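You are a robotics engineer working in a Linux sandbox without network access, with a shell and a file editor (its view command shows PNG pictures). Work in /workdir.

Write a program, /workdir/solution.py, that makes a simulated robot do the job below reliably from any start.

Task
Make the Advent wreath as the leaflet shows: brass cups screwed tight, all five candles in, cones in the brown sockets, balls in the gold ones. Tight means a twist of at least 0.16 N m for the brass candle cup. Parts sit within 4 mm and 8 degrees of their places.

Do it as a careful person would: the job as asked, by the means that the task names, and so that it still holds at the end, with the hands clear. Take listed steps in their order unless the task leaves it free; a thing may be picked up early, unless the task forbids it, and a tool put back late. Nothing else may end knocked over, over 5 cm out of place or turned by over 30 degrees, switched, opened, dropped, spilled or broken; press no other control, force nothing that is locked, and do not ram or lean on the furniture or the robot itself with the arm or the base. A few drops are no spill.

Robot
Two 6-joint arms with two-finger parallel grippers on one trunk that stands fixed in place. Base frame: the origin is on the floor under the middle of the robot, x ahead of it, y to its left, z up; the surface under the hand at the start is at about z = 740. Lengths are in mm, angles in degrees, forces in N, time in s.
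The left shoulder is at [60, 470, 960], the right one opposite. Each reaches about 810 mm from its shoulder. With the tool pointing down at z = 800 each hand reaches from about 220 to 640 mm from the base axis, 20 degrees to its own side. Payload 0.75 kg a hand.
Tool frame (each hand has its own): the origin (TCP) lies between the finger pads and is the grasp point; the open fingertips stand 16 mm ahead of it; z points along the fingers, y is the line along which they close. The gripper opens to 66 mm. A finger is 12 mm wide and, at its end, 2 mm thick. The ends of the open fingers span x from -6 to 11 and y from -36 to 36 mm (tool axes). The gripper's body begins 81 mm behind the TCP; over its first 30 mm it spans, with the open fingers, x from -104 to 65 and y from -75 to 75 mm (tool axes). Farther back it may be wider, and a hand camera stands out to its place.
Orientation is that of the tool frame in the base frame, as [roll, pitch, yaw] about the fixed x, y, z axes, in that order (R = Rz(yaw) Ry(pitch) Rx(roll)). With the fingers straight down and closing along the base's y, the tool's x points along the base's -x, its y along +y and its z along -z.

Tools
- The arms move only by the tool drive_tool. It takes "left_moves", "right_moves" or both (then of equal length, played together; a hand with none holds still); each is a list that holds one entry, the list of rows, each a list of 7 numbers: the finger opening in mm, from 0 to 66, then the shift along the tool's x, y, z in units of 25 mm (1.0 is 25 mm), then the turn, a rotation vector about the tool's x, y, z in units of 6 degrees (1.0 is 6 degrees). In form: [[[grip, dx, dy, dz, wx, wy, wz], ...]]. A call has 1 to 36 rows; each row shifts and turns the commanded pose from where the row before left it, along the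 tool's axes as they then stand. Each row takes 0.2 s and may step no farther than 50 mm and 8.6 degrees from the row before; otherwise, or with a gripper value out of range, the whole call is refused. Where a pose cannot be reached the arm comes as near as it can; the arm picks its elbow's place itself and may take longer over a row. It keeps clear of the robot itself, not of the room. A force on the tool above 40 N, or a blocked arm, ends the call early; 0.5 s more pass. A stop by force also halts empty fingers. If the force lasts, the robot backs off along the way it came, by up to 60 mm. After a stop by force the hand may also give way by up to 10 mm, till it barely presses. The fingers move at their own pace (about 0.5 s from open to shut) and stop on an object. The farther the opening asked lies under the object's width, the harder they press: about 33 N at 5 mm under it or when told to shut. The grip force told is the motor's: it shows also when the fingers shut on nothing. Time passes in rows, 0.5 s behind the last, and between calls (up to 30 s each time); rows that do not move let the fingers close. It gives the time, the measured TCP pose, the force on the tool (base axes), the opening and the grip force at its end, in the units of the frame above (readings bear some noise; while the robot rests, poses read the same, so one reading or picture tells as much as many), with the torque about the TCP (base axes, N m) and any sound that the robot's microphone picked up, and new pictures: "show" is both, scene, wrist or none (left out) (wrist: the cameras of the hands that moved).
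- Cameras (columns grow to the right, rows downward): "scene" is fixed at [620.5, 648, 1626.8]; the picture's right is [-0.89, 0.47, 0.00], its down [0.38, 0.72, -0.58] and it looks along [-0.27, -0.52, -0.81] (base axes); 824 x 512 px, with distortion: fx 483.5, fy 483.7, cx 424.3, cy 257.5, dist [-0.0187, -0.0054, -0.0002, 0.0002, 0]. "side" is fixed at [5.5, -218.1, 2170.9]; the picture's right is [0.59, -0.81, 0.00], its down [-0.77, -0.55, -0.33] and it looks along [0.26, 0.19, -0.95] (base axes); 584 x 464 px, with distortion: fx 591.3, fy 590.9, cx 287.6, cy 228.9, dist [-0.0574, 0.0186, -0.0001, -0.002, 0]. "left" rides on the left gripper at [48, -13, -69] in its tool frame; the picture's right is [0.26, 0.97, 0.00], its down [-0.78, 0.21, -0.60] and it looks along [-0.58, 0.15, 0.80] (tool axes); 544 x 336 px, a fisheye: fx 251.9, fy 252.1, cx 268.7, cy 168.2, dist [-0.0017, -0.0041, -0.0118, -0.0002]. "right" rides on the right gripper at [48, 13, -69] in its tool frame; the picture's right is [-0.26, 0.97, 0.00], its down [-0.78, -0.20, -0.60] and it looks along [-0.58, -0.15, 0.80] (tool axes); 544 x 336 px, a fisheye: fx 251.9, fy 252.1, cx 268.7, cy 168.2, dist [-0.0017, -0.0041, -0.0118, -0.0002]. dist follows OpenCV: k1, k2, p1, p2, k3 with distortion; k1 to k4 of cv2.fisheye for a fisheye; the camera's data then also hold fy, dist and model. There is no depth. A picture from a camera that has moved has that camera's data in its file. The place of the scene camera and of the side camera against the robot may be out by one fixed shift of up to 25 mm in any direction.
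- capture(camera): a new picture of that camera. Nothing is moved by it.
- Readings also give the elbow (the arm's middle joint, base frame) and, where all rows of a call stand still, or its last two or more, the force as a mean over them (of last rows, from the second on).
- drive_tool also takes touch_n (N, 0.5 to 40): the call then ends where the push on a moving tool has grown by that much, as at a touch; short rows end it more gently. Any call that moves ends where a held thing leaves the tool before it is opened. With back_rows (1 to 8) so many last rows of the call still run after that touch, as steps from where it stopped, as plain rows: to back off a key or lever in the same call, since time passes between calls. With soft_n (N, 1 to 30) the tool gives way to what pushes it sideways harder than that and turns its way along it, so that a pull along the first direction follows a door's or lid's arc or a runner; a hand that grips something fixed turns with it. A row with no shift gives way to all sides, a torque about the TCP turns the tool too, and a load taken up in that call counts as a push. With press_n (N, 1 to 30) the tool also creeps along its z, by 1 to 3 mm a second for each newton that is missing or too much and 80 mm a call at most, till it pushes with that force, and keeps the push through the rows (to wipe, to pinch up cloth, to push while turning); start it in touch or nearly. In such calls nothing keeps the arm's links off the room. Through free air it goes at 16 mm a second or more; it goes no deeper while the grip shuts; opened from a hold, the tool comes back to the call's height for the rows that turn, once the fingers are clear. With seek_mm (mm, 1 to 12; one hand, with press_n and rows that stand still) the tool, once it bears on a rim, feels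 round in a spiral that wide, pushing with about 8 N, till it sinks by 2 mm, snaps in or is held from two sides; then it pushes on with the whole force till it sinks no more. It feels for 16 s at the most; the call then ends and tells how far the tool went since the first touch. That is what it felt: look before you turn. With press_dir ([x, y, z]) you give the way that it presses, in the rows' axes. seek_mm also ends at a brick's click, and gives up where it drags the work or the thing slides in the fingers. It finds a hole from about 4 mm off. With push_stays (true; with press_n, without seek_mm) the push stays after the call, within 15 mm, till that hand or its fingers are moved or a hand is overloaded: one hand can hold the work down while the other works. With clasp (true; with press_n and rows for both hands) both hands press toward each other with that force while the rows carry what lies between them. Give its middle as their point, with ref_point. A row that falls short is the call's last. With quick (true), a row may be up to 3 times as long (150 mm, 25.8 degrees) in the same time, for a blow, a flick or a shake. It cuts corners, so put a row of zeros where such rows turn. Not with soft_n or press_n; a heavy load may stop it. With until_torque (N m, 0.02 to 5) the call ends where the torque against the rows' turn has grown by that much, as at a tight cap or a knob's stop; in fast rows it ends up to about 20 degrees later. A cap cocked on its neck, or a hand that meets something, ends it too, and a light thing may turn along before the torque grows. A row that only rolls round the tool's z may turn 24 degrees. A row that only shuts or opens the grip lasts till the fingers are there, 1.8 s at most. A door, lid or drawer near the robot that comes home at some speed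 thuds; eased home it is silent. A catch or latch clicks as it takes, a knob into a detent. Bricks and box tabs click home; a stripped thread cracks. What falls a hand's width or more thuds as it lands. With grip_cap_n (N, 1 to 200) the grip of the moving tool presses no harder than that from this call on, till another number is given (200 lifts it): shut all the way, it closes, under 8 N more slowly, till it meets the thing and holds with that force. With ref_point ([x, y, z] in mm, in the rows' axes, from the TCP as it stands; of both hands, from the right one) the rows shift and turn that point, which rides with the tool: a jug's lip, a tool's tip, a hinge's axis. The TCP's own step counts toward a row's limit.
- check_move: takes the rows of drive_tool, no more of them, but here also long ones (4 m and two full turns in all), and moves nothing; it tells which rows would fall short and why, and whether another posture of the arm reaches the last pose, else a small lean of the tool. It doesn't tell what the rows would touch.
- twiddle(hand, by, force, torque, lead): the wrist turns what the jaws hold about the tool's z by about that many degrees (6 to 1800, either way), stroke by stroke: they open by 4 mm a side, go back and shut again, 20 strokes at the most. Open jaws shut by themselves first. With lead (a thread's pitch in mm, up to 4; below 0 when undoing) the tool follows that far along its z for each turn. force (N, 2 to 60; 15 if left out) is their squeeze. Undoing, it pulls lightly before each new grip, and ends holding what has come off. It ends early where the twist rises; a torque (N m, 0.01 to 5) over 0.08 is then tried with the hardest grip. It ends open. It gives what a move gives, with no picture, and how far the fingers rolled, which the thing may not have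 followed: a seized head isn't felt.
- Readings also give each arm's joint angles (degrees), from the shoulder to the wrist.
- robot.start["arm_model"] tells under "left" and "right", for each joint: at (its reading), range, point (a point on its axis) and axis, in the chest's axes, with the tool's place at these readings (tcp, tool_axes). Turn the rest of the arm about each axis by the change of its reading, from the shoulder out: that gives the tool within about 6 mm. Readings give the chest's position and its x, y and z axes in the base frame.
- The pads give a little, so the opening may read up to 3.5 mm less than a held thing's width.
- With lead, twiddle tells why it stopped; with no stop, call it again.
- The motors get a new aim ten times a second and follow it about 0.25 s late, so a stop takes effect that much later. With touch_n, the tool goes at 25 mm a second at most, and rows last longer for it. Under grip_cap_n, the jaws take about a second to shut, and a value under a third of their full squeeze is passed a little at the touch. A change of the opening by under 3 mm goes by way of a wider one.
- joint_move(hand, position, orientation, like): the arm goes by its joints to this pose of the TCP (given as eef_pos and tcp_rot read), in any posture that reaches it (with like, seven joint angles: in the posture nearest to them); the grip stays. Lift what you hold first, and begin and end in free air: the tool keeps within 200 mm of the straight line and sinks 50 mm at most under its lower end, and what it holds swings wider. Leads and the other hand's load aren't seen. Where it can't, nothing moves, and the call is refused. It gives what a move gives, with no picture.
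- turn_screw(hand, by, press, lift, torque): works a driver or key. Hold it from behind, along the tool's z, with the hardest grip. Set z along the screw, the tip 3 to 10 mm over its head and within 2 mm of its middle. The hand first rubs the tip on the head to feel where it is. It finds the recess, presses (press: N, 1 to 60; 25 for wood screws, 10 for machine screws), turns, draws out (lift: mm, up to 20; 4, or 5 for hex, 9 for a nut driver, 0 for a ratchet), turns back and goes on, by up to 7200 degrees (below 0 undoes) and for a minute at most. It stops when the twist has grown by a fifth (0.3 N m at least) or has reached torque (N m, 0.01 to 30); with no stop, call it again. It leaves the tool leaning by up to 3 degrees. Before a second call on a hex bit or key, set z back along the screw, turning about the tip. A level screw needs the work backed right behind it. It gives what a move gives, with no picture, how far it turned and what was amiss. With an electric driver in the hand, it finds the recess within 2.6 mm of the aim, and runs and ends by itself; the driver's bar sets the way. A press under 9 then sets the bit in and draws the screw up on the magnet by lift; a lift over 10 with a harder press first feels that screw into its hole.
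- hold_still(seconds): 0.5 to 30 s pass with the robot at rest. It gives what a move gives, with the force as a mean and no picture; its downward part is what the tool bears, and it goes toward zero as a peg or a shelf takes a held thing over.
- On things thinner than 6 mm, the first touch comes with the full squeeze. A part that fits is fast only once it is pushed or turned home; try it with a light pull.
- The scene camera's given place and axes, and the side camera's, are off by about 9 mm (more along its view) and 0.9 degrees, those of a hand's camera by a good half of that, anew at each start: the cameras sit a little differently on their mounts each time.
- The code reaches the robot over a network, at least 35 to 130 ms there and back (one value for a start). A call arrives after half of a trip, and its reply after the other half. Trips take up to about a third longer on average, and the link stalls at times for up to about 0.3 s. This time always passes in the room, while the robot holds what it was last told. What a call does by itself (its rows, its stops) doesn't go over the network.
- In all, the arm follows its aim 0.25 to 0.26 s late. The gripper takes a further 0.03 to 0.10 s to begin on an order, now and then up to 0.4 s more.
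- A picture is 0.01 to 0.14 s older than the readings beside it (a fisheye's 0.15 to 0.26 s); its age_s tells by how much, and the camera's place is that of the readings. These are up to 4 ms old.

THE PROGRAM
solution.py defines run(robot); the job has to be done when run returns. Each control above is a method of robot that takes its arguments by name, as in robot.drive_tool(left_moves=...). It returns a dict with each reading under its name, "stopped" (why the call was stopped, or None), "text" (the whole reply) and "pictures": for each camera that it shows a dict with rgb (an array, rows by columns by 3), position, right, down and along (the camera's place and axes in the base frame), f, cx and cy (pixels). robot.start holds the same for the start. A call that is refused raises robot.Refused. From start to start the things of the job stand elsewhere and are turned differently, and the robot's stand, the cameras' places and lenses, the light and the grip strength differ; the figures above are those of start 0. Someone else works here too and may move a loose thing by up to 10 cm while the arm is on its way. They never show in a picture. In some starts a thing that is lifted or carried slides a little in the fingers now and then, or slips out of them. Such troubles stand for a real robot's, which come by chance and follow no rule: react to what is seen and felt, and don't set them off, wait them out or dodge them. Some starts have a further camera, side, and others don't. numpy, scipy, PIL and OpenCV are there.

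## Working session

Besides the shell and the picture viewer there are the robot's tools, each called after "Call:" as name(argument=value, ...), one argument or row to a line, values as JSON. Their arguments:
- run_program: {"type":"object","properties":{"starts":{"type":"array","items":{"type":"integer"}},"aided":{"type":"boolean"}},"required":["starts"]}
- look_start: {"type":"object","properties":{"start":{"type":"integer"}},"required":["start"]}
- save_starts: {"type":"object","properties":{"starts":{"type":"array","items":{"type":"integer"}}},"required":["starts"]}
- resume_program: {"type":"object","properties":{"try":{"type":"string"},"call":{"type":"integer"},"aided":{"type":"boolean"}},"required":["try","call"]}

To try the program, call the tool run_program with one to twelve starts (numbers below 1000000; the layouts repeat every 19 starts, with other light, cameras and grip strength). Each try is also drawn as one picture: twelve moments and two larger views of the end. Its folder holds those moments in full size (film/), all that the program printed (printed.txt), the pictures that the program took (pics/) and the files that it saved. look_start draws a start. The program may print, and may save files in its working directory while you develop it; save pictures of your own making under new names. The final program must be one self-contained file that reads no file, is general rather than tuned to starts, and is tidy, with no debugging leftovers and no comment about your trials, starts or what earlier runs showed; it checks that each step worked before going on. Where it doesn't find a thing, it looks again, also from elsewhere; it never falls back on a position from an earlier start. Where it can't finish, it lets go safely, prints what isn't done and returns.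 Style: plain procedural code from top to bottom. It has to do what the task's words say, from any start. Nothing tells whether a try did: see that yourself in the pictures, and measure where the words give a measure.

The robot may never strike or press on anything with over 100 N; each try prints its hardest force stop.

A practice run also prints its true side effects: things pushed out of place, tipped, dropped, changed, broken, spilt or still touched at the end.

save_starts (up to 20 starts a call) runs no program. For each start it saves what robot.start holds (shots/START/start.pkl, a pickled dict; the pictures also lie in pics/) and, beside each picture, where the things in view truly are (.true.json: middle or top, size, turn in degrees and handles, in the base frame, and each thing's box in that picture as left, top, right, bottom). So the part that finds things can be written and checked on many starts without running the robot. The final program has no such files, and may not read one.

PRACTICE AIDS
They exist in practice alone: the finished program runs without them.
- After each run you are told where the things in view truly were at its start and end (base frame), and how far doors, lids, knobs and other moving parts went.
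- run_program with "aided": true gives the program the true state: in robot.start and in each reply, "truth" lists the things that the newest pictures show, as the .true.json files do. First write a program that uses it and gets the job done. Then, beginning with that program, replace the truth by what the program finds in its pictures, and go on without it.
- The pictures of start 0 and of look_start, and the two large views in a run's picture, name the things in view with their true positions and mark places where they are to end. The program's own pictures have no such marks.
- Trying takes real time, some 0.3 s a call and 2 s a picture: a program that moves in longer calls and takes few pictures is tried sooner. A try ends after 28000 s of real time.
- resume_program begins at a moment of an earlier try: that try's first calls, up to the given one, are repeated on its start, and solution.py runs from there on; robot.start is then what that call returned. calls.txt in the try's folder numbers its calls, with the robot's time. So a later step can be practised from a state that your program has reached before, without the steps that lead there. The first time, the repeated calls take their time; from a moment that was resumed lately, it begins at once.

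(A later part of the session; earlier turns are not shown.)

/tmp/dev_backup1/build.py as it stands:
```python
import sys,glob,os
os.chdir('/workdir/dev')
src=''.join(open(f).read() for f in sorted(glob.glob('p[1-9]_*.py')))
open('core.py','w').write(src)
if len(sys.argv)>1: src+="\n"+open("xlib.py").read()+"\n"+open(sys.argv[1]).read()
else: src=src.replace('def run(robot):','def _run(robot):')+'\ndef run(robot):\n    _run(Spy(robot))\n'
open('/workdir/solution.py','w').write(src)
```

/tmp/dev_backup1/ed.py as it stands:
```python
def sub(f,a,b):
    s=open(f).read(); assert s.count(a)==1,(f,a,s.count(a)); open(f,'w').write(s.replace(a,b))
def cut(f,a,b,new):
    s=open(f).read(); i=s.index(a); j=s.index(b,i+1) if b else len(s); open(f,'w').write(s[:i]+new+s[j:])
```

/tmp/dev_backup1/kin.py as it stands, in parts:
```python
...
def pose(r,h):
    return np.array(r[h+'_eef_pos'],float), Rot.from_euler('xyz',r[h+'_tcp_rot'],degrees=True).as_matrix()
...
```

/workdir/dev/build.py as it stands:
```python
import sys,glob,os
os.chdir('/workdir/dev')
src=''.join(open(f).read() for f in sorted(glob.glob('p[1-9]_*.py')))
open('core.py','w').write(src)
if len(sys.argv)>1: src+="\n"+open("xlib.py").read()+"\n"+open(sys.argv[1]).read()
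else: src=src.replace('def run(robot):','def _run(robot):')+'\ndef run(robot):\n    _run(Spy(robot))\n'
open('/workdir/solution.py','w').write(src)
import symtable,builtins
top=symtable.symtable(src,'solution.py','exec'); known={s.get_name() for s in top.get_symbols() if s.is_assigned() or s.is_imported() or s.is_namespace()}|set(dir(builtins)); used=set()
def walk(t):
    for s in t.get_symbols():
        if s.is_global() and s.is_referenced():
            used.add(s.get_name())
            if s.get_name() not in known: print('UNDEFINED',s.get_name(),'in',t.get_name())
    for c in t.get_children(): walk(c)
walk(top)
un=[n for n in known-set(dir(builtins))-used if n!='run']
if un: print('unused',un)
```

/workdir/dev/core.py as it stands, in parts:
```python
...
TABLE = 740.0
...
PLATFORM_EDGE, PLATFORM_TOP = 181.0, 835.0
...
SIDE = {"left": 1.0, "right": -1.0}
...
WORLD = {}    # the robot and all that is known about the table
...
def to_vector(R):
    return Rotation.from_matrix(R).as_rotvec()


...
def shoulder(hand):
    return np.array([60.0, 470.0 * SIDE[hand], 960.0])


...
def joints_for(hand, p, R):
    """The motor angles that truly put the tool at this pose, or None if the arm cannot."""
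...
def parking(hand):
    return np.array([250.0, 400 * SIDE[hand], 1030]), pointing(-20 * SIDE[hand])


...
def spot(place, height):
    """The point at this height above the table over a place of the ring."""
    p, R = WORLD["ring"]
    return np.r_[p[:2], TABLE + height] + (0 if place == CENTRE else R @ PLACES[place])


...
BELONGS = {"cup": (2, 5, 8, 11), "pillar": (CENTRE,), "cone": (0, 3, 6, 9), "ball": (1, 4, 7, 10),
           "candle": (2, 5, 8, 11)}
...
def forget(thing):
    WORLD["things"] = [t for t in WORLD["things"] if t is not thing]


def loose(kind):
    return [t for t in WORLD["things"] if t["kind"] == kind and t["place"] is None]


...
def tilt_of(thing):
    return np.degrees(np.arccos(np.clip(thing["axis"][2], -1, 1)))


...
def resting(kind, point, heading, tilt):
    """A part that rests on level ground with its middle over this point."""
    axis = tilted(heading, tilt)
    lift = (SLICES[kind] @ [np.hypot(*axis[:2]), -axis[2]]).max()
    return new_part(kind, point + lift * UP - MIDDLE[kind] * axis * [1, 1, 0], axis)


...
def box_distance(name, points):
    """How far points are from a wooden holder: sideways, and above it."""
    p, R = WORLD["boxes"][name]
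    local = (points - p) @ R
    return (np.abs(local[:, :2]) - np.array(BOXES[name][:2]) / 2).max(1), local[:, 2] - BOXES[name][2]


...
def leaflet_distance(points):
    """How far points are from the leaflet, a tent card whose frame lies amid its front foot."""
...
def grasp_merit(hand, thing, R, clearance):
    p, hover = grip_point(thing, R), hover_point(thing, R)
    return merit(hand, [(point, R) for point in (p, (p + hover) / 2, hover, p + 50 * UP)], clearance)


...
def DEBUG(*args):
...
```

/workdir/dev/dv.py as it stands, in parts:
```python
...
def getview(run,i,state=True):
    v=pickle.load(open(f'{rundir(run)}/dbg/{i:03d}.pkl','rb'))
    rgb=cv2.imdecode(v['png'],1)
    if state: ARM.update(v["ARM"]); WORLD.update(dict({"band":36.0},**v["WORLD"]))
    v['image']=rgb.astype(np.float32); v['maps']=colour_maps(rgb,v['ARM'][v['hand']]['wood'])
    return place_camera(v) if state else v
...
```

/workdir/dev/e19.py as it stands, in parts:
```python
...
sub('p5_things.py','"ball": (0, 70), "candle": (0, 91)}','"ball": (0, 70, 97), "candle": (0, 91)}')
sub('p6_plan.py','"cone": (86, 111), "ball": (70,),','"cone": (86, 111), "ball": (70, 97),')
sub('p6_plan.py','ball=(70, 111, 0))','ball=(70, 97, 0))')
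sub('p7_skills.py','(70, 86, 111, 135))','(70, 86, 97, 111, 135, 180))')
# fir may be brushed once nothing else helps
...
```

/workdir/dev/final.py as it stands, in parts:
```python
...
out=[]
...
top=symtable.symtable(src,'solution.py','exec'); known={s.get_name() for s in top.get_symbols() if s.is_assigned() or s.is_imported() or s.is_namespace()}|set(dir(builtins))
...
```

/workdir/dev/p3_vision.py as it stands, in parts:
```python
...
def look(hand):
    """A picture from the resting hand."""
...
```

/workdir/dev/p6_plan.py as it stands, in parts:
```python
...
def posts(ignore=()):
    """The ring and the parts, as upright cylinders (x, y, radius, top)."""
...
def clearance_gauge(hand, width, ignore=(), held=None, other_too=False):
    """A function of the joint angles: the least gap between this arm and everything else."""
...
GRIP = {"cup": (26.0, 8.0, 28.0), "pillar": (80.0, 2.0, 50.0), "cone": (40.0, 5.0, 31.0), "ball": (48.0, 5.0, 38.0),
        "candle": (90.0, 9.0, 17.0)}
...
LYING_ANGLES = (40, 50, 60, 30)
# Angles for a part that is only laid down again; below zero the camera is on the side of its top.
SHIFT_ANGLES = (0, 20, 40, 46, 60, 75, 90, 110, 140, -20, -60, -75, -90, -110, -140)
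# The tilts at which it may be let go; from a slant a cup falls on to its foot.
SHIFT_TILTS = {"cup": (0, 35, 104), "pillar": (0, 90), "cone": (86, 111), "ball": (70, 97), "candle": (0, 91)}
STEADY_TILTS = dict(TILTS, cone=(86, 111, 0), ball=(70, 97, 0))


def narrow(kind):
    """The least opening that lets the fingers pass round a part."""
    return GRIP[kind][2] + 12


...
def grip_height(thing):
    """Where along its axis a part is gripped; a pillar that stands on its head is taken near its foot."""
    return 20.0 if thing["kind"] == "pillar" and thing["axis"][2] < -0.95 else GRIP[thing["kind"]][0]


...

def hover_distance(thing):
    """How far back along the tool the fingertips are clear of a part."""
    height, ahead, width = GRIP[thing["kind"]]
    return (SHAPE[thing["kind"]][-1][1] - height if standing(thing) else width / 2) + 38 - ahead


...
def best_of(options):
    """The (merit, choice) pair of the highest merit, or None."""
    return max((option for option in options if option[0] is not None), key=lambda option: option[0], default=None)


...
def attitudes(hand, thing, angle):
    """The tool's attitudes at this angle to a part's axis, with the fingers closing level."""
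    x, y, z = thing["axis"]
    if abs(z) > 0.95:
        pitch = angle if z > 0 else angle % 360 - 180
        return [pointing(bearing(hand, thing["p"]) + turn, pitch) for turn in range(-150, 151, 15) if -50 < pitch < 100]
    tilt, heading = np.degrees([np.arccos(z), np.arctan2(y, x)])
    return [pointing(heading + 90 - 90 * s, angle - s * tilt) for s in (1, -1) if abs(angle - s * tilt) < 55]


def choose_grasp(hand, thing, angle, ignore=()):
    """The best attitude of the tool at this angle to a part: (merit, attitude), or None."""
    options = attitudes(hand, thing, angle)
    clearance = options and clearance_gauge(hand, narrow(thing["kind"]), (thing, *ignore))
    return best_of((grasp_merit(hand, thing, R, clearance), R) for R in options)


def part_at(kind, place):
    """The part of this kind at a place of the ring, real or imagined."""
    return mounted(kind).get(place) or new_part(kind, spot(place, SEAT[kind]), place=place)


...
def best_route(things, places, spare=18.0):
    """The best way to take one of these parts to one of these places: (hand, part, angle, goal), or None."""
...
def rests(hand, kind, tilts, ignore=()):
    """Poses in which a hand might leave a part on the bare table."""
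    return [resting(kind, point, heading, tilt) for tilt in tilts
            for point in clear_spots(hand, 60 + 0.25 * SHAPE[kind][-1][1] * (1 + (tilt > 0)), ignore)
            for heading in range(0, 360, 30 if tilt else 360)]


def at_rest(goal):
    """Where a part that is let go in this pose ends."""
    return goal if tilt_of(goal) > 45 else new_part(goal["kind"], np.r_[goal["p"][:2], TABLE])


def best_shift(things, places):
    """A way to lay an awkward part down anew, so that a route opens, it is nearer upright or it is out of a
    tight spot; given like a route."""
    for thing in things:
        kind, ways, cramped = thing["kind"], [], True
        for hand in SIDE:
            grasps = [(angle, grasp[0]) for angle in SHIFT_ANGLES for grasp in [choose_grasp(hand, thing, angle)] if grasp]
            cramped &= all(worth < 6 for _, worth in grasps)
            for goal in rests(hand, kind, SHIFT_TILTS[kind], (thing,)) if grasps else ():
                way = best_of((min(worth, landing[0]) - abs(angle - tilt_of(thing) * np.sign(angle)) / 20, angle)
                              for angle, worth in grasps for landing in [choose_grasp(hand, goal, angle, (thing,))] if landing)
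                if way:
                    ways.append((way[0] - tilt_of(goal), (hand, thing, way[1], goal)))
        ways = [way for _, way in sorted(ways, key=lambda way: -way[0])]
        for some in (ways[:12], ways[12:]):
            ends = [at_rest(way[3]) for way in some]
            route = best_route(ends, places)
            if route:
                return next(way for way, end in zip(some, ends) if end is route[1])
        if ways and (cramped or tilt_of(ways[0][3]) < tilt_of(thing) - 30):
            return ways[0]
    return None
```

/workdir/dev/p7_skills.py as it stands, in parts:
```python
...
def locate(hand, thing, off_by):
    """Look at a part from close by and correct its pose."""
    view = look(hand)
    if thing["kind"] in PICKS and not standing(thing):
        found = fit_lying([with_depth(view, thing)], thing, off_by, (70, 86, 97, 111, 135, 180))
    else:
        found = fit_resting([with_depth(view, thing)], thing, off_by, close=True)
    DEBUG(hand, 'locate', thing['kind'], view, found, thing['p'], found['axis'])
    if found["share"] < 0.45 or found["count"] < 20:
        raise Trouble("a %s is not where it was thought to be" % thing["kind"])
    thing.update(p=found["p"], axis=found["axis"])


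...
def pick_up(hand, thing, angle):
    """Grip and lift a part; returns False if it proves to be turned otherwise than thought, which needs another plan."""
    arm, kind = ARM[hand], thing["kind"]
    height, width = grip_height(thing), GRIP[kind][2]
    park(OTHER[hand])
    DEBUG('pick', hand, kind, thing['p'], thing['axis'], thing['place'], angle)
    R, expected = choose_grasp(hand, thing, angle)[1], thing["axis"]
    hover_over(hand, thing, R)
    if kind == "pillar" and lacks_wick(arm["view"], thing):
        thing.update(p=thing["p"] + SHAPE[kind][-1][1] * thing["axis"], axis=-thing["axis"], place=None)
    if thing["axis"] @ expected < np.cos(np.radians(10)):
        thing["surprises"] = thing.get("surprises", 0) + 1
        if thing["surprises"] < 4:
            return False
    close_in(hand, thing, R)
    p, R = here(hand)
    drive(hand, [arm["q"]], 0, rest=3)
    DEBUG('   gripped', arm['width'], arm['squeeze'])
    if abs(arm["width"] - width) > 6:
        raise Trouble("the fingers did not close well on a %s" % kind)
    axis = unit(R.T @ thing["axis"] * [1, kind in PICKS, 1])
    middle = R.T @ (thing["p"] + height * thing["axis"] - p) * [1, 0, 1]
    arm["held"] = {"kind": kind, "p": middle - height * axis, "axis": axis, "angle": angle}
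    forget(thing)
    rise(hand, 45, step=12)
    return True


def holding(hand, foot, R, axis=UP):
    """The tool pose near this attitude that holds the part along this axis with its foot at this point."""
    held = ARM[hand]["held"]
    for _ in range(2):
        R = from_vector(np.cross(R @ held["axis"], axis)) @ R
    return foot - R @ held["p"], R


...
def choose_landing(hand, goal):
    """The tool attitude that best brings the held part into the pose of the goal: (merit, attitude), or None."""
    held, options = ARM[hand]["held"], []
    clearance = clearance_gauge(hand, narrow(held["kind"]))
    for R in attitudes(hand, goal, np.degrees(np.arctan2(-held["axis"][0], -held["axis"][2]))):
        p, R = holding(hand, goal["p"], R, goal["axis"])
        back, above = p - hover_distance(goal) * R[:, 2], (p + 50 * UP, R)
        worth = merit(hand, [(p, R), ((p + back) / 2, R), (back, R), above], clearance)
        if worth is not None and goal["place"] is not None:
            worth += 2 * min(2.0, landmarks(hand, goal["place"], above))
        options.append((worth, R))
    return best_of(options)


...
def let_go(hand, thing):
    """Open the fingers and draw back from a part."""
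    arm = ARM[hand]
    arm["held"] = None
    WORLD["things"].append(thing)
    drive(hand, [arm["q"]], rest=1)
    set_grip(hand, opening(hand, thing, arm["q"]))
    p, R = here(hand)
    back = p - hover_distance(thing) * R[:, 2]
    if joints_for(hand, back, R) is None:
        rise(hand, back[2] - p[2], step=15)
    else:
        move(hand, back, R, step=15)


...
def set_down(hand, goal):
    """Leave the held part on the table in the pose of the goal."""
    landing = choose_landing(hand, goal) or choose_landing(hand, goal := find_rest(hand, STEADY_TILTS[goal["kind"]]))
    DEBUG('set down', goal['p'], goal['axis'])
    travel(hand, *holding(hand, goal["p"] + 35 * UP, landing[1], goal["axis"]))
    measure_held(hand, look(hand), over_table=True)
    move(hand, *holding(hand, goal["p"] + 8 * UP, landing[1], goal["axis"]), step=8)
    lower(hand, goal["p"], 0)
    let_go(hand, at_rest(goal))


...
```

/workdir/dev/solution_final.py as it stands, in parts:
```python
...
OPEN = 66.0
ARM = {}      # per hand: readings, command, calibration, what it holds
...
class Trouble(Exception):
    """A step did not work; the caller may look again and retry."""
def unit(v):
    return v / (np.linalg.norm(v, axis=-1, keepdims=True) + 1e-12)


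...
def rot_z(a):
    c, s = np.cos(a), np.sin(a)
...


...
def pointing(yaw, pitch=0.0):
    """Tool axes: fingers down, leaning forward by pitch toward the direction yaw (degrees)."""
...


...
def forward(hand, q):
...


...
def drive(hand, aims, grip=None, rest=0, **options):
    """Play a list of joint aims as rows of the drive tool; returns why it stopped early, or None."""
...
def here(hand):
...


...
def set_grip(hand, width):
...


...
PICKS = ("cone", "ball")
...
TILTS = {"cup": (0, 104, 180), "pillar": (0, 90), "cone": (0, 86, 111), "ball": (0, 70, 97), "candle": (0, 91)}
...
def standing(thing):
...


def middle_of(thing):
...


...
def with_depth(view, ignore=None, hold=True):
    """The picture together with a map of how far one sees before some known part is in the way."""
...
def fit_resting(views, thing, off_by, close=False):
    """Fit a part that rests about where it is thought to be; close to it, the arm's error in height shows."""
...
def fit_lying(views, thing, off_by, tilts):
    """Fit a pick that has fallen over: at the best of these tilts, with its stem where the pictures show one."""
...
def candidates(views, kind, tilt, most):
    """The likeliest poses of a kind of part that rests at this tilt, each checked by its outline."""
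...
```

```bash
cd /workdir/dev; python3 - <<'E'
from ed import *
f='p6_plan.py'
sub(f,'''# Angles for a part that is only laid down again; below zero the camera is on the side of its top.
SHIFT_ANGLES = (0, 20, 40, 46, 60, 75, 90, 110, 140, -20, -60, -75, -90, -110, -140)
''','''# Angles for a part that is only laid down again; below zero the camera is on the side of its top.
# ENDWISE stands for taking a lying cup by its two ends.
ENDWISE = 180
SHIFT_ANGLES = (0, 20, 40, 46, 60, 75, 90, 110, 140, -20, -60, -75, -90, -110, -140, ENDWISE)
''')
cut(f,'def narrow(kind):','def hover_distance','''def hold_on(thing, R):
    """Where along its axis a part is gripped in this attitude of the tool, and the room that it takes up there."""
    kind, (x, y, z) = thing["kind"], R.T @ thing["axis"]
    height, _, width = GRIP[kind]
    if kind == "cup" and abs(y) > 0.7:                  # by its ends
        return 17.0, 42.0
    if kind == "cup" and z > 0.2:                       # from below, by its base
        return 6.0, 40.0
    if kind == "cup":                                   # slanting fingers have to clear the base
        return height + min(4.0, 7 * np.hypot(x, y)), width
    return 20.0 if kind == "pillar" and z > 0.2 else height, width


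def narrow(thing, R):
    """The least opening that lets the fingers pass round a part."""
    return hold_on(thing, R)[1] + 12


def opening(hand, thing, q):
    """How far to open the fingers round a part in this posture: wider where there is room."""
    least = narrow(thing, forward(hand, q + ARM[hand]["offset"])[1])
    return min(OPEN, least + np.clip(2 * clearance_gauge(hand, least, (thing,))(q) - 10, 0, 10))


def grip_point(thing, R):
    return thing["p"] + hold_on(thing, R)[0] * thing["axis"] - GRIP[thing["kind"]][1] * R[:, 2]


''')
sub(f,'''    x, y, z = thing["axis"]
    if abs(z) > 0.95:
''','''    x, y, z = thing["axis"]
    tilt, heading = np.degrees([np.arccos(z), np.arctan2(y, x)])
    if angle == ENDWISE:
        return [pointing(heading + across + skew, pitch) for across in (90, -90) for skew in (0, -20, 20)
                for pitch in (0, 15, -15, 30, 45, 60) if thing["kind"] == "cup" and 75 < tilt < 120]
    if abs(z) > 0.95:
''')
sub(f,'''    tilt, heading = np.degrees([np.arccos(z), np.arctan2(y, x)])
    return [pointing(heading + 90''','''    return [pointing(heading + 90''')
sub(f,'narrow(thing["kind"]), (thing, *ignore))','narrow(thing, options[0]), (thing, *ignore))')
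sub(f,'''    """A way to lay an awkward part down anew, so that a route opens, it is nearer upright or it is out of a
    tight spot; given like a route."""''','''    """A way to lay an awkward part down anew, so that a route opens, it is nearer upright, or it is out of a
    tight spot or the place where it fell; given like a route."""''')
sub(f,'''        if ways and (cramped or tilt_of''','''        fallen = not standing(thing) and not thing.get("laid")
        if ways and (cramped or fallen or tilt_of''')
f='p7_skills.py'
sub(f,'''    height, width = grip_height(thing), GRIP[kind][2]
''','')
sub(f,'''    p, R = here(hand)
    drive(hand, [arm["q"]], 0, rest=3)
''','''    p, R = here(hand)
    height, width = hold_on(thing, R)
    drive(hand, [arm["q"]], 0, rest=3)
''')
sub(f,'''    if abs(arm["width"] - width) > 6:
        raise Trouble("the fingers did not close well on a %s" % kind)
    axis = unit(R.T @ thing["axis"] * [1, kind in PICKS, 1])
''','''    if abs(arm["width"] - width) > (14 if kind == "cup" and not standing(thing) else 6):
        raise Trouble("the fingers did not close well on a %s" % kind)
    axis = unit(R.T @ thing["axis"] * ([0, 1, 0] if angle == ENDWISE else [1, kind in PICKS, 1]))
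''')
sub(f,'''    clearance = clearance_gauge(hand, narrow(held["kind"]))
    for R in attitudes(hand, goal, np.degrees(np.arctan2(-held["axis"][0], -held["axis"][2]))):
        p, R = holding(hand, goal["p"], R, goal["axis"])
''','''    clearance = clearance_gauge(hand, narrow(held, np.eye(3)))
    angle = ENDWISE if held["angle"] == ENDWISE else np.degrees(np.arctan2(-held["axis"][0], -held["axis"][2]))
    for R in [R for R in attitudes(hand, goal, angle) if R @ held["axis"] @ goal["axis"] > 0]:
        p, R = holding(hand, goal["p"], R, goal["axis"])
''')
sub(f,'set_grip(hand, opening(hand, thing, arm["q"]))','set_grip(hand, max(opening(hand, thing, arm["q"]), arm["width"] + 12))')
sub(f,'let_go(hand, at_rest(goal))','let_go(hand, dict(at_rest(goal), laid=True))')
sub(f,'''    """Look at a part from close by and correct its pose."""
    view = look(hand)
    if thing["kind"] in PICKS and not standing(thing):
        found = fit_lying([with_depth(view, thing)], thing, off_by, (70, 86, 97, 111, 135, 180))
    else:
        found = fit_resting([with_depth(view, thing)], thing, off_by, close=True)
    DEBUG(hand, 'locate', thing['kind'], view, found, thing['p'], found['axis'])
    if found["share"] < 0.45 or found["count"] < 20:
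        raise Trouble("a %s is not where it was thought to be" % thing["kind"])
    thing.update(p=found["p"], axis=found["axis"])
''','''    """Look at a part from close by and correct its pose; from the first look it may prove to lie quite otherwise."""
    view, kind = look(hand), thing["kind"]
    views = [with_depth(view, thing)]
    if kind in PICKS and not standing(thing):
        found = fit_lying(views, thing, off_by, (70, 86, 97, 111, 135, 180))
    else:
        found = fit_resting(views, thing, off_by, close=True)
    DEBUG(hand, 'locate', thing['kind'], view, found, thing['p'], found['axis'])
    if found["share"] < 0.6 and off_by > 5 and thing["place"] is None:
        others = [fit_resting(views, other, 3, close=True) for tilt in TILTS[kind] for other in candidates(views, kind, tilt, 3)
                  if np.linalg.norm(middle_of(other) - middle_of(thing)) < 40]
        DEBUG('   otherwise', *[x for f in others for x in (f, f['axis'])])
        found = max([found] + [f for f in others if f["share"] > max(0.6, found["share"] + 0.2)], key=lambda f: f["share"])
    if found["share"] < 0.45 or found["count"] < 20:
        raise Trouble("a %s is not where it was thought to be" % kind)
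    thing.update(p=found["p"], axis=found["axis"])
''')
E
python3 build.py; python3 final.py; cat p3_vision.py | sed -n 1,120p
```

```text
unused ['SOUNDS', 'slices', '_time']
unused globals []
2140 lines; longest 128

# ---------------------------------------------------------------- pictures

# Corners of one finger: tool x, distance outward from its pad, tool z.
FINGER = np.array([(9, 0, 17.5), (-0.5, 0, 17), (9, 2, 17), (-0.5, 2, 17), (-15, 0, -45), (22, 0, -45),
                   (20, 16, -28), (-12, 16, -28), (22, 40, -45), (-20, 40, -45), (-22, 0, -80), (25, 0, -80),
                   (25, 42, -80), (-22, 42, -80)], float)


def project(view, points):
    """Fisheye pixel positions of points in the base frame."""
    Q = (np.asarray(points, float) - view["c"]) @ view["R"]
    r = np.hypot(Q[..., 0], Q[..., 1]) + 1e-9
    angle = np.arctan2(r, Q[..., 2])
    a2, d = np.minimum(angle, 1.35) ** 2, view["dist"]
    s = angle * (1 + a2 * (d[0] + a2 * (d[1] + a2 * (d[2] + a2 * d[3])))) / r
    return np.stack([view["cx"] + view["f"] * Q[..., 0] * s, view["cy"] + view["fy"] * Q[..., 1] * s], -1)


def sample(image, uv, border=cv2.BORDER_CONSTANT):
    uv = np.asarray(uv, np.float32)
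    return cv2.remap(image, uv[..., 0], uv[..., 1], cv2.INTER_LINEAR, borderMode=border)


def ramp(x, low, high):
    return np.clip((x - low) / (high - low), 0, 1)


def table_colour(rgb):
    """The wood's colour in this camera, as a reference for white balance and brightness."""
    x = rgb[::3, ::3].reshape(-1, 3).astype(float) + 1
    warm, yellow = np.log(x[:, 0] / x[:, 1]), np.log(x[:, 1] / x[:, 2])
    wood = (x[:, 1] > 60) & (warm > -0.03) & (warm < 0.4) & (yellow > 0.13) & (yellow < 0.6)
    return np.median(x[wood], 0) if wood.sum() > 100 else np.array([170.0, 148.0, 115.0])


def colour_maps(rgb, wood):
    """How much each pixel looks like each material, from 0 to 1."""
    x = cv2.GaussianBlur(rgb.astype(np.float32), (0, 0), 0.7) / np.float32(wood) + 0.05
    warm, yellow, light = np.log(x[..., 0] / x[..., 1]), np.log(x[..., 1] / x[..., 2]), x.mean(2)
    gold = ramp(yellow, 0.1, 0.45) * ramp(warm, -0.2, -0.05) * ramp(warm, 0.7, 0.45)
    green = ramp(warm, -0.12, -0.3)
    return {"gold": gold,
            "shiny": np.maximum(gold, ramp(light, 0.5, 0.9) * ramp(warm, -0.3, -0.15)),
            "brown": ramp(warm, -0.12, 0.18),
            "green": green * ramp(light, 0.9, 0.6),
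            "stem": np.maximum(ramp(light, 0.5, 0.25) * ramp(warm, 0.0, -0.12), green),
            "cone": ramp(warm - 0.3 * (light - 0.35), 0.03, 0.14) * ramp(yellow, 0.55, 0.35) * ramp(warm, 0.7, 0.5),
            "red": ramp(warm, 0.45, 0.8),
            "rose": ramp(warm - 0.6 * yellow, 0.04, 0.22),
            "timber": ramp(warm, 0.06, 0.13) * ramp(warm, 0.6, 0.45) * ramp(yellow, 0.45, 0.3) * ramp(light, 0.45, 0.6),
            "wax": ramp(warm + yellow, 0.08, -0.2) * ramp(light, 0.3, 0.5) * ramp(warm, -0.3, -0.2),
            "card": ramp(yellow, -0.05, -0.13) * ramp(light, 0.35, 0.55)}


def paint(view, mask, points, value, grow=0):
    """Fill the picture of the convex hull of these points."""
    pairs = points[:, None] + (points[None] - points[:, None]) * np.linspace(0, 0.5, 5)[:, None, None, None]
    uv = project(view, pairs.reshape(-1, 3) if len(points) < 20 else points)
    hull = cv2.convexHull(np.clip(uv, -2000, 2000).round().astype(np.int32))
    cv2.fillConvexPoly(mask, hull, float(value))
    if grow:
        cv2.polylines(mask, [hull], True, float(value), 2 * grow)


def place_camera(view):
    """Set the camera's true pose, and what the fingers hide, from the arm's calibration."""
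    arm = ARM[view["hand"]]
    view["tool"] = p, R = forward(view["hand"], view["q"] + arm["offset"])
    view["c"], view["R"] = p + R @ arm["camera"][0], R @ arm["camera"][1]
    rows, columns = view["image"].shape[:2]
    free = np.zeros((rows, columns), np.uint8)
    cv2.circle(free, (columns // 2, rows // 2), columns // 2 - 12, 1, -1)
    free[:3] = free[-3:] = 0
    for side in (1, -1):
        corners = FINGER * [1, side, 1] + [0, side * view["width"] / 2, 0]
        for part in (corners[:8], corners[4:]):
            paint(view, free, p + part @ R.T, 0, grow=2)
    view["free"] = free
    return view


def make_view(hand, picture, q, width):
    view = {key: picture[key] for key in ("f", "fy", "cx", "cy", "dist")}
    view.update(hand=hand, q=q.copy(), width=width, image=picture["rgb"].astype(np.float32),
                maps=colour_maps(picture["rgb"], ARM[hand]["wood"]))
    return place_camera(view)


def look(hand):
    """A picture from the resting hand."""
    arm = ARM[hand]
    drive(hand, [arm["q"]], rest=1)
    picture = WORLD["robot"].capture(camera=hand)["pictures"][hand]
    arm["view"] = make_view(hand, picture, arm["q"], arm["width"])
    return arm["view"]


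# ---------------------------------------------------------------- outline fitting

def radial(a):
    return np.stack([np.cos(a), np.sin(a), 0 * a], -1)


def oriented(points, tangents, normals, eye):
    """For edge points, the outward directions square to both the edge and the line of sight."""
    outward = unit(np.cross(points - eye, tangents))
    return points, outward * np.sign((outward * normals).sum(1))[:, None]


def silhouette(profile, eye, step):
    """Outline of a body of revolution; its profile lists (radius, height) from the bottom up."""
    profile = np.array(profile, float)
    away, toward = np.hypot(eye[0], eye[1]) + 1e-6, np.arctan2(eye[1], eye[0])
    d = np.diff(profile, axis=0)
    length = np.hypot(d[:, 0], d[:, 1])
    out, up = d[:, 1] / length, -d[:, 0] / length
    points, tangents, normals = [], [], []
    for i in range(len(d)):
        if abs(out[i]) > 1e-6:
```

```bash
cd /workdir/dev; python3 - <<'E'
from ed import *
sub('p6_plan.py','''    return 20.0 if kind == "pillar" and z > 0.2 else height, width
''','''    if kind == "pillar" and (z > 0.2 or thing["axis"][2] < -0.95):      # from below, or on its head: near its foot
        return 20.0, width
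    return height, width
''')
E
python3 build.py; python3 final.py
cat > mc.py <<'E'
import sys,os,time,pickle
sys.path.insert(0,sys.argv[1]); sys.path.insert(1,'/workdir')
import core
from dv import *
core.DEBUG=lambda *a:None
runs='023_start133 023_start134 023_start135 023_start136 023_start137 023_start138 023_start139 023_start140 024_start141 024_start142 024_start143 024_start144 024_start145 024_start146 024_start147 024_start148 025_start149 025_start150 025_start151'.split()
N=int(sys.argv[2]); out=[]
for L,run in enumerate(runs):
    rng=np.random.default_rng(L); bad=0; n=0; end=0
    for k in range(N):
        getview(run,32); WORLD.setdefault('fell short',[]); WORLD.setdefault('leaned',[])
        for h in SIDE:
            ARM[h]['q']=joints_for(h,*parking(h))
        cups=loose('cup'); cup=cups[k%len(cups)]; forget(cup)
        stud=min((spot(s,0) for s in BELONGS['cup']),key=lambda p:np.linalg.norm(p-shoulder('right')))
        for _ in range(100):
            pt=cup['p']+rng.uniform(0,1)**2*(stud-cup['p'])+np.r_[rng.normal(0,30,2),0]; pt[2]=TABLE
            cyl=posts(); P=pt[None]
            g=min([(cdist(P[:,:2],cyl[:,:2])-cyl[:,2]).min(),pt[0]-PLATFORM_EDGE,leaflet_distance(P)[0]]+[box_distance(b,P)[0][0] for b in WORLD['boxes']])
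            if g>21: break
        th=resting('cup',pt,rng.uniform(0,360),104); WORLD['things'].append(th)
        way=best_shift([th],BELONGS['cup'])
        n+=1; bad+=way is None; end+=way is not None and way[2]==180
        out.append((L,pt,th['axis'],None if way is None else (way[0],way[2],round(tilt_of(way[3])))))
        if way is None: print('  L',L,pt[:2].round(),'hd',np.degrees(np.arctan2(th['axis'][1],th['axis'][0])).round(),'reach',np.linalg.norm((pt-shoulder('right'))[:2]).round(),'gap',round(g),'leaf',leaflet_distance(P)[0].round(),'rack',box_distance('rack',P)[0][0].round(),flush=True)
import collections
print(len(out),'bad',sum(o[3] is None for o in out),collections.Counter(o[3] and o[3][1:] for o in out))
E
cp mc.py /tmp/mc.py; cd /tmp; (time python3 /tmp/mc.py /workdir/dev_bak_0630 8 > /tmp/mc_old.txt) 2>/tmp/t_old & (time python3 /tmp/mc.py /workdir/dev 8 > /tmp/mc_new.txt) 2>/tmp/t_new; wait; cat /tmp/mc_old.txt /tmp/t_old /tmp/mc_new.txt /tmp/t_new
```

```text
unused ['_time', 'slices', 'SOUNDS']
unused globals []
2142 lines; longest 128
Still running in the background as job /tmp/bash_jobs.1000/f47b21ba28a2 (pid 10374).
```

```bash
sleep 240; cat /tmp/mc_old.txt /tmp/t_old; echo; cat /tmp/mc_new.txt /tmp/t_new
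```

```text
  L 0 [ 286. -310.] hd 6.0 reach 277.0 gap 55 leaf 330.0 rack 163.0
  L 0 [ 417. -205.] hd 12.0 reach 444.0 gap 32 leaf 185.0 rack 32.0
  L 0 [ 359. -165.] hd 175.0 reach 428.0 gap 22 leaf 238.0 rack 90.0
  L 1 [ 305. -429.] hd -18.0 reach 249.0 gap 67 leaf 351.0 rack 158.0
  L 1 [ 261. -195.] hd -166.0 reach 341.0 gap 59 leaf 276.0 rack 215.0
  L 1 [ 404. -216.] hd -53.0 reach 427.0 gap 46 leaf 147.0 rack 71.0
  L 2 [ 350. -507.] hd 33.0 reach 293.0 gap 66 leaf 416.0 rack 149.0
  L 2 [ 441. -312.] hd 20.0 reach 412.0 gap 39 leaf 221.0 rack 39.0
  L 2 [ 326. -265.] hd -132.0 reach 336.0 gap 77 leaf 304.0 rack 148.0
  L 2 [ 357. -246.] hd -146.0 reach 372.0 gap 45 leaf 271.0 rack 115.0
  L 3 [ 271. -421.] hd -150.0 reach 217.0 gap 73 leaf 412.0 rack 199.0
  L 3 [ 410. -422.] hd 58.0 reach 353.0 gap 44 leaf 302.0 rack 60.0
  L 3 [ 601. -208.] hd -174.0 reach 601.0 gap 53 leaf 53.0 rack 57.0
  L 3 [ 613. -275.] hd -25.0 reach 586.0 gap 59 leaf 59.0 rack 73.0
  L 3 [ 264. -302.] hd -93.0 reach 264.0 gap 83 leaf 379.0 rack 212.0
  L 4 [ 234. -476.] hd -71.0 reach 174.0 gap 53 leaf 507.0 rack 228.0
  L 4 [ 391. -554.] hd -35.0 reach 342.0 gap 97 leaf 452.0 rack 97.0
  L 4 [ 568. -342.] hd -21.0 reach 524.0 gap 36 leaf 182.0 rack 37.0
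  L 4 [ 301. -283.] hd 178.0 reach 305.0 gap 34 leaf 368.0 rack 171.0
  L 4 [ 573. -326.] hd 138.0 reach 532.0 gap 37 leaf 167.0 rack 40.0
  L 5 [ 598. -480.] hd 136.0 reach 538.0 gap 57 leaf 123.0 rack 71.0
  L 6 [ 398. -257.] hd 24.0 reach 399.0 gap 61 leaf 235.0 rack 61.0
  L 6 [ 258. -277.] hd 157.0 reach 276.0 gap 77 leaf 367.0 rack 191.0
  L 7 [ 343. -233.] hd 109.0 reach 369.0 gap 26 leaf 326.0 rack 201.0
  L 7 [ 356. -418.] hd -178.0 reach 300.0 gap 53 leaf 418.0 rack 198.0
  L 7 [ 357. -231.] hd -136.0 reach 381.0 gap 39 leaf 314.0 rack 188.0
  L 7 [291. -93.] hd -139.0 reach 442.0 gap 21 leaf 357.0 rack 246.0
  L 7 [ 386. -492.] hd 168.0 reach 327.0 gap 63 leaf 456.0 rack 172.0
  L 8 [ 285. -222.] hd -141.0 reach 335.0 gap 34 leaf 358.0 rack 201.0
  L 8 [ 613. -442.] hd 35.0 reach 553.0 gap 72 leaf 108.0 rack 76.0
  L 9 [ 714. -388.] hd -78.0 reach 660.0 gap 228 leaf 309.0 rack 228.0
  L 9 [ 643. -400.] hd -13.0 reach 587.0 gap 157 leaf 324.0 rack 157.0
  L 10 [ 253. -168.] hd -92.0 reach 358.0 gap 37 leaf 348.0 rack 221.0
  L 10 [ 325. -420.] hd 116.0 reach 269.0 gap 53 leaf 399.0 rack 149.0
  L 10 [ 379. -206.] hd -116.0 reach 414.0 gap 41 leaf 238.0 rack 95.0
  L 10 [ 294. -239.] hd -126.0 reach 328.0 gap 43 leaf 325.0 rack 180.0
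  L 11 [ 628. -439.] hd 10.0 reach 569.0 gap 87 leaf 87.0 rack 658.0
  L 11 [ 546. -447.] hd 155.0 reach 487.0 gap 58 leaf 117.0 rack 666.0
  L 11 [ 331. -343.] hd 122.0 reach 299.0 gap 23 leaf 273.0 rack 562.0
  L 12 [ 453. -415.] hd 65.0 reach 397.0 gap 30 leaf 231.0 rack 30.0
  L 12 [ 235. -270.] hd 150.0 reach 266.0 gap 54 leaf 372.0 rack 256.0
  L 12 [ 739. -304.] hd -19.0 reach 699.0 gap 47 leaf 47.0 rack 188.0
  L 12 [ 360. -219.] hd -23.0 reach 391.0 gap 22 leaf 253.0 rack 133.0
  L 12 [ 397. -121.] hd 151.0 reach 485.0 gap 21 leaf 223.0 rack 161.0
  L 13 [ 213. -231.] hd 94.0 reach 284.0 gap 32 leaf 425.0 rack 286.0
  L 13 [ 325. -241.] hd 42.0 reach 350.0 gap 31 leaf 319.0 rack 174.0
  L 13 [ 231. -156.] hd -80.0 reach 357.0 gap 35 leaf 408.0 rack 268.0
  L 13 [ 344. -450.] hd -163.0 reach 285.0 gap 23 leaf 377.0 rack 155.0
  L 13 [ 438. -303.] hd -15.0 reach 413.0 gap 61 leaf 226.0 rack 61.0
  L 14 [ 486. -259.] hd -46.0 reach 475.0 gap 28 leaf 153.0 rack 500.0
  L 14 [ 298. -513.] hd -89.0 reach 242.0 gap 117 leaf 457.0 rack 696.0
  L 14 [ 415. -229.] hd -63.0 reach 430.0 gap 26 leaf 201.0 rack 452.0
  L 14 [ 529. -260.] hd -1.0 reach 514.0 gap 33 leaf 122.0 rack 512.0
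  L 15 [ 616. -387.] hd 83.0 reach 562.0 gap 57 leaf 57.0 rack 80.0
  L 15 [ 360. -255.] hd -118.0 reach 369.0 gap 58 leaf 246.0 rack 114.0
  L 15 [ 600. -369.] hd 123.0 reach 550.0 gap 46 leaf 46.0 rack 64.0
  L 15 [ 659. -439.] hd 9.0 reach 599.0 gap 44 leaf 110.0 rack 123.0
  L 16 [ 230. -352.] hd -111.0 reach 207.0 gap 49 leaf 428.0 rack 636.0
  L 16 [ 609. -287.] hd -16.0 reach 579.0 gap 71 leaf 87.0 rack 571.0
  L 16 [ 544. -213.] hd -109.0 reach 548.0 gap 32 leaf 106.0 rack 497.0
  L 17 [ 306. -256.] hd -140.0 reach 326.0 gap 36 leaf 355.0 rack 191.0
  L 17 [ 321. -219.] hd -143.0 reach 362.0 gap 50 leaf 340.0 rack 182.0
  L 17 [ 608. -245.] hd 2.0 reach 592.0 gap 43 leaf 68.0 rack 43.0
  L 17 [ 604. -309.] hd -125.0 reach 568.0 gap 50 leaf 104.0 rack 50.0
  L 17 [ 337. -239.] hd 6.0 reach 361.0 gap 25 leaf 324.0 rack 163.0
  L 18 [ 351. -421.] hd 30.0 reach 295.0 gap 61 leaf 359.0 rack 133.0
  L 18 [ 425. -297.] hd 3.0 reach 404.0 gap 59 leaf 244.0 rack 59.0
  L 18 [ 389. -472.] hd 43.0 reach 329.0 gap 50 leaf 361.0 rack 95.0
  L 18 [ 416. -294.] hd -108.0 reach 397.0 gap 68 leaf 252.0 rack 68.0
  L 18 [ 611. -323.] hd 123.0 reach 570.0 gap 65 leaf 108.0 rack 65.0
152 bad 70 Counter({None: 70, (75, 35): 30, (-75, 35): 20, (60, 0): 13, (60, 35): 5, (140, 104): 4, (90, 104): 3, (-60, 35): 2, (-110, 104): 2, (110, 104): 1, (-140, 104): 1, (-90, 104): 1})

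real	6m25.477s
user	6m21.260s
sys	0m1.450s

  L 4 [ 573. -326.] hd 138.0 reach 532.0 gap 37 leaf 167.0 rack 40.0
  L 12 [ 739. -304.] hd -19.0 reach 699.0 gap 47 leaf 47.0 rack 188.0
```

```bash
pkill -f mc.py; cat /tmp/mc_new.txt; cd /workdir/dev; python3 - <<'E'
from ed import *
f='p6_plan.py'
sub(f,'60, 75, 90, 110, 140, -20, -60, -75, -90, -110','60, 75, 86, 110, 140, -20, -60, -75, -86, -110')
cut(f,'def best_shift(things, places):',None,'''def shifts(thing, tilts, ignore=()):
    """The ways to lay a part down anew at one of these tilts, as pairs of merit and route, the best first."""
    ways = []
    for hand in SIDE:
        grasps = [(angle, grasp[0]) for angle in SHIFT_ANGLES for grasp in [choose_grasp(hand, thing, angle, ignore)] if grasp]
        for goal in rests(hand, thing["kind"], tilts, (thing, *ignore)) if grasps else ():
            way = best_of((min(worth, landing[0]) - abs(abs(angle) - tilt_of(thing)) / 20, (hand, thing, angle, goal))
                          for angle, worth in grasps
                          for landing in [choose_grasp(hand, goal, angle, (thing, *ignore))] if landing)
            ways += [way] if way else []
    return sorted(ways, key=lambda way: -way[0])


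def best_shift(things, places):
    """A way to lay an awkward part down anew so that a route opens, or so that it can be stood up next;
    failing that, one that takes it out of a tight spot or nearer upright."""
    for thing in things:
        upright = [tilt for tilt in SHIFT_TILTS[thing["kind"]] if tilt < 45]
        ways = []
        for tilts in (upright, SHIFT_TILTS[thing["kind"]][len(upright):]):
            found = shifts(thing, tilts)
            ways += [way for _, way in found]
            for some in (found[:3], found[3:12], found[12:]):
                ends = [at_rest(way[3]) for _, way in some]
                route = best_route(ends, places)
                if route:
                    return next(way for (_, way), end in zip(some, ends) if end is route[1])
        if ways and tilt_of(ways[0][3]) < min(45, tilt_of(thing) - 30):
            return ways[0]
        for way in ways if upright and not standing(thing) else ():
            if any(worth > 6 for worth, _ in shifts(way[3], upright, (thing,))):
                return way
        cramped = all((choose_grasp(hand, thing, angle) or [0])[0] < 6 for hand in SIDE for angle in SHIFT_ANGLES)
        if ways and (cramped or tilt_of(ways[0][3]) < tilt_of(thing) - 30):
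            return ways[0]
    return None
''')
sub('p7_skills.py','let_go(hand, dict(at_rest(goal), laid=True))','let_go(hand, at_rest(goal))')
E
python3 build.py; python3 final.py; cd /tmp; sed -i 's/^for L,run in enumerate(runs):/for L,run in list(enumerate(runs))[int(sys.argv[3])::2]:/; s/        way=best_shift(\[th\],BELONGS\[.cup.\])/        t0=time.time(); way=best_shift([th],BELONGS["cup"]); T.append(time.time()-t0)/; s/^N=int/T=[]; N=int/' mc.py; echo "print('time',np.mean(T),max(T))" >> mc.py; export OMP_NUM_THREADS=1; timeout 560 python3 /tmp/mc.py /workdir/dev 8 0 > /tmp/mc_0.txt 2>&1 & timeout 560 python3 /tmp/mc.py /workdir/dev 8 1 > /tmp/mc_1.txt 2>&1; wait; cat /tmp/mc_0.txt /tmp/mc_1.txt
```

```text
  L 4 [ 573. -326.] hd 138.0 reach 532.0 gap 37 leaf 167.0 rack 40.0
  L 12 [ 739. -304.] hd -19.0 reach 699.0 gap 47 leaf 47.0 rack 188.0
152 bad 2 Counter({(75, 35): 30, (180, 104): 27, (-110, 104): 25, (-75, 35): 20, (60, 0): 13, (110, 104): 12, (90, 104): 7, (-140, 104): 5, (60, 35): 5, (-90, 104): 4, (-60, 35): 2, None: 2})
unused ['SOUNDS', 'slices', '_time']
unused globals []
2155 lines; longest 128
  L 4 [ 568. -342.] hd -21.0 reach 524.0 gap 36 leaf 182.0 rack 37.0
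  L 4 [ 573. -326.] hd 138.0 reach 532.0 gap 37 leaf 167.0 rack 40.0
  L 12 [ 739. -304.] hd -19.0 reach 699.0 gap 47 leaf 47.0 rack 188.0
80 bad 3 Counter({(86, 35): 22, (-86, 35): 14, (180, 104): 14, (-110, 104): 8, (110, 104): 5, (75, 35): 4, (60, 35): 3, None: 3, (-140, 104): 3, (-75, 35): 2, (60, 0): 1, (-60, 35): 1})
time 3.1872267842292787 7.171322584152222
  L 13 [ 226. -334.] hd -26.0 reach 215.0 gap 45 leaf 428.0 rack 273.0
72 bad 1 Counter({(86, 35): 17, (-86, 35): 15, (-110, 104): 14, (180, 104): 10, (75, 35): 5, (110, 104): 5, (60, 35): 3, (-140, 104): 1, (60, 0): 1, None: 1})
time 3.5020023352570004 11.983857154846191
```

```bash
cd /workdir/dev; cat > g8.py <<'E'
from dv import *
import core
core.DEBUG=lambda *a:None
for run,pt,hd in (('024_start146',(226,-334),-26),('023_start137',(568,-342),-21),('023_start137',(573,-326),138),('024_start145',(739,-304),-19)):
    getview(run,32); WORLD.setdefault('fell short',[])
    for h in SIDE: ARM[h]['q']=joints_for(h,*parking(h))
    pt=np.r_[pt,TABLE]; forget(min(loose('cup'),key=lambda t:np.linalg.norm(t['p']-pt)))
    th=resting('cup',pt,hd,104); WORLD['things'].append(th); hand='right'
    print(run,pt,[(a,round(g[0],1)) for a in SHIFT_ANGLES for g in [choose_grasp(hand,th,a)] if g], 'rack',WORLD['boxes']['rack'][0][:2],np.degrees(to_vector(WORLD['boxes']['rack'][1])[2]).round())
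    res=[]
    for yaw in range(0,360,10):
        for pitch in range(-50,70,10):
            R=pointing(yaw,pitch); w=grasp_merit(hand,th,R,clearance_gauge(hand,narrow(th,R),(th,)))
            if w is not None: res.append((round(w,1),(yaw-hd+180)%360-180,pitch))
    print('   ',sorted(res)[::-1][:25])
E
python3 g8.py
```

```text
024_start146 [ 226. -334.  740.] [] rack [ 530. -355.] 90.0
    [(np.float64(12.0), 56, -30), (np.float64(12.0), 56, -40), (np.float64(11.7), 26, -20), (np.float64(9.5), 66, -40), (np.float64(8.8), 66, -30), (np.float64(8.4), 36, -20), (np.float64(8.3), 56, -20), (np.float64(8.2), -154, 10), (np.float64(8.0), -164, 10), (np.float64(7.8), 76, -40), (np.float64(7.7), -174, 10), (np.float64(7.4), 156, 30), (np.float64(6.0), 46, -10), (np.float64(5.6), 36, -10), (np.float64(5.2), 26, -10), (np.float64(4.8), 16, -10), (np.float64(4.6), 56, -50), (np.float64(3.8), 176, 10), (np.float64(3.7), 46, -20), (np.float64(3.6), 166, 20), (np.float64(2.9), -34, -30), (np.float64(2.2), 76, -30), (np.float64(-1.2), 26, 0), (np.float64(-3.2), -154, 0)]
023_start137 [ 568. -342.  740.] [(86, np.float64(10.3))] rack [ 500. -350.] 87.0
    [(np.float64(10.1), -9, -20), (np.float64(5.3), -19, -20), (np.float64(3.9), -29, -20), (np.float64(2.8), 41, -10), (np.float64(1.8), -9, -10), (np.float64(1.2), -39, -30)]
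023_start137 [ 573. -326.  740.] [] rack [ 500. -350.] 87.0
    [(np.float64(9.8), -158, -10), (np.float64(8.7), -178, -20), (np.float64(7.0), -168, -10), (np.float64(5.0), 162, -30), (np.float64(3.8), -148, -10), (np.float64(2.9), 172, -20), (np.float64(2.4), -158, 0)]
024_start145 [ 739. -304.  740.] [] rack [ 515. -400.] 87.0
    [(np.float64(11.0), 59, 40), (np.float64(9.4), -121, -40), (np.float64(1.6), -131, -40), (np.float64(1.3), 49, 40)]
```

```bash
cd /workdir/dev; python3 - <<'E'
from ed import *
f='p6_plan.py'
sub(f,'''        return [pointing(heading + across + skew, pitch) for across in (90, -90) for skew in (0, -20, 20)
                for pitch in (0, 15, -15, 30, 45, 60) if thing["kind"] == "cup" and 75 < tilt < 120]
''','''        return [pointing(heading + across, pitch) for across in (90, -90) for pitch in (0, 15, -15, 30, -30, 45, -45)
                if thing["kind"] == "cup" and 75 < tilt < 120]
''')
cut(f,'def choose_grasp(','def part_at(','''def choose_grasp(hand, thing, angle, ignore=(), skew=False):
    """The best attitude of the tool at this angle to a part: (merit, attitude), or None.
    With skew, a lying cup may at need be met askew; it squares up as the fingers close."""
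    options = [(0, R) for R in attitudes(hand, thing, angle)]
    if skew and thing["kind"] == "cup" and abs(thing["axis"][2]) < 0.5:
        options += [(abs(turn) / 4, rot_z(np.radians(turn)) @ R) for _, R in options for turn in (-12, 12, -24, 24)]
    clearance = options and clearance_gauge(hand, narrow(thing, options[0][1]), (thing, *ignore))
    return best_of((worth - drawback, R) for drawback, R in options
                   for worth in [grasp_merit(hand, thing, R, clearance)] if worth is not None)


''')
sub(f,'''        grasps = [(angle, grasp[0]) for angle in SHIFT_ANGLES for grasp in [choose_grasp(hand, thing, angle, ignore)] if grasp]
''','''        grasps = [(angle, grasp[0]) for angle in SHIFT_ANGLES
                  for grasp in [choose_grasp(hand, thing, angle, ignore, skew=True)] if grasp]
''')
sub('p7_skills.py','choose_grasp(hand, thing, angle)[1], thing["axis"]','choose_grasp(hand, thing, angle, skew=True)[1], thing["axis"]')
E
python3 build.py; python3 final.py; cd /tmp; export OMP_NUM_THREADS=1; timeout 560 python3 /tmp/mc.py /workdir/dev 8 0 > /tmp/mc_0.txt 2>&1 & timeout 560 python3 /tmp/mc.py /workdir/dev 8 1 > /tmp/mc_1.txt 2>&1; wait; cat /tmp/mc_0.txt /tmp/mc_1.txt
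```

```text
unused ['_time', 'slices', 'SOUNDS']
unused globals []
2160 lines; longest 128
  L 12 [ 739. -304.] hd -19.0 reach 699.0 gap 47 leaf 47.0 rack 188.0
80 bad 1 Counter({(86, 35): 26, (-86, 35): 14, (180, 104): 9, (-110, 104): 8, (75, 35): 8, (60, 0): 3, (60, 35): 3, (110, 104): 3, (-60, 35): 2, (-140, 104): 2, (-75, 35): 1, None: 1})
time 3.031050044298172 8.561695575714111
72 bad 0 Counter({(86, 35): 18, (-86, 35): 14, (-110, 104): 9, (75, 35): 8, (180, 104): 7, (110, 104): 6, (60, 35): 4, (60, 0): 3, (-75, 35): 2, (-140, 104): 1})
time 3.4046503636572094 10.537224054336548
```

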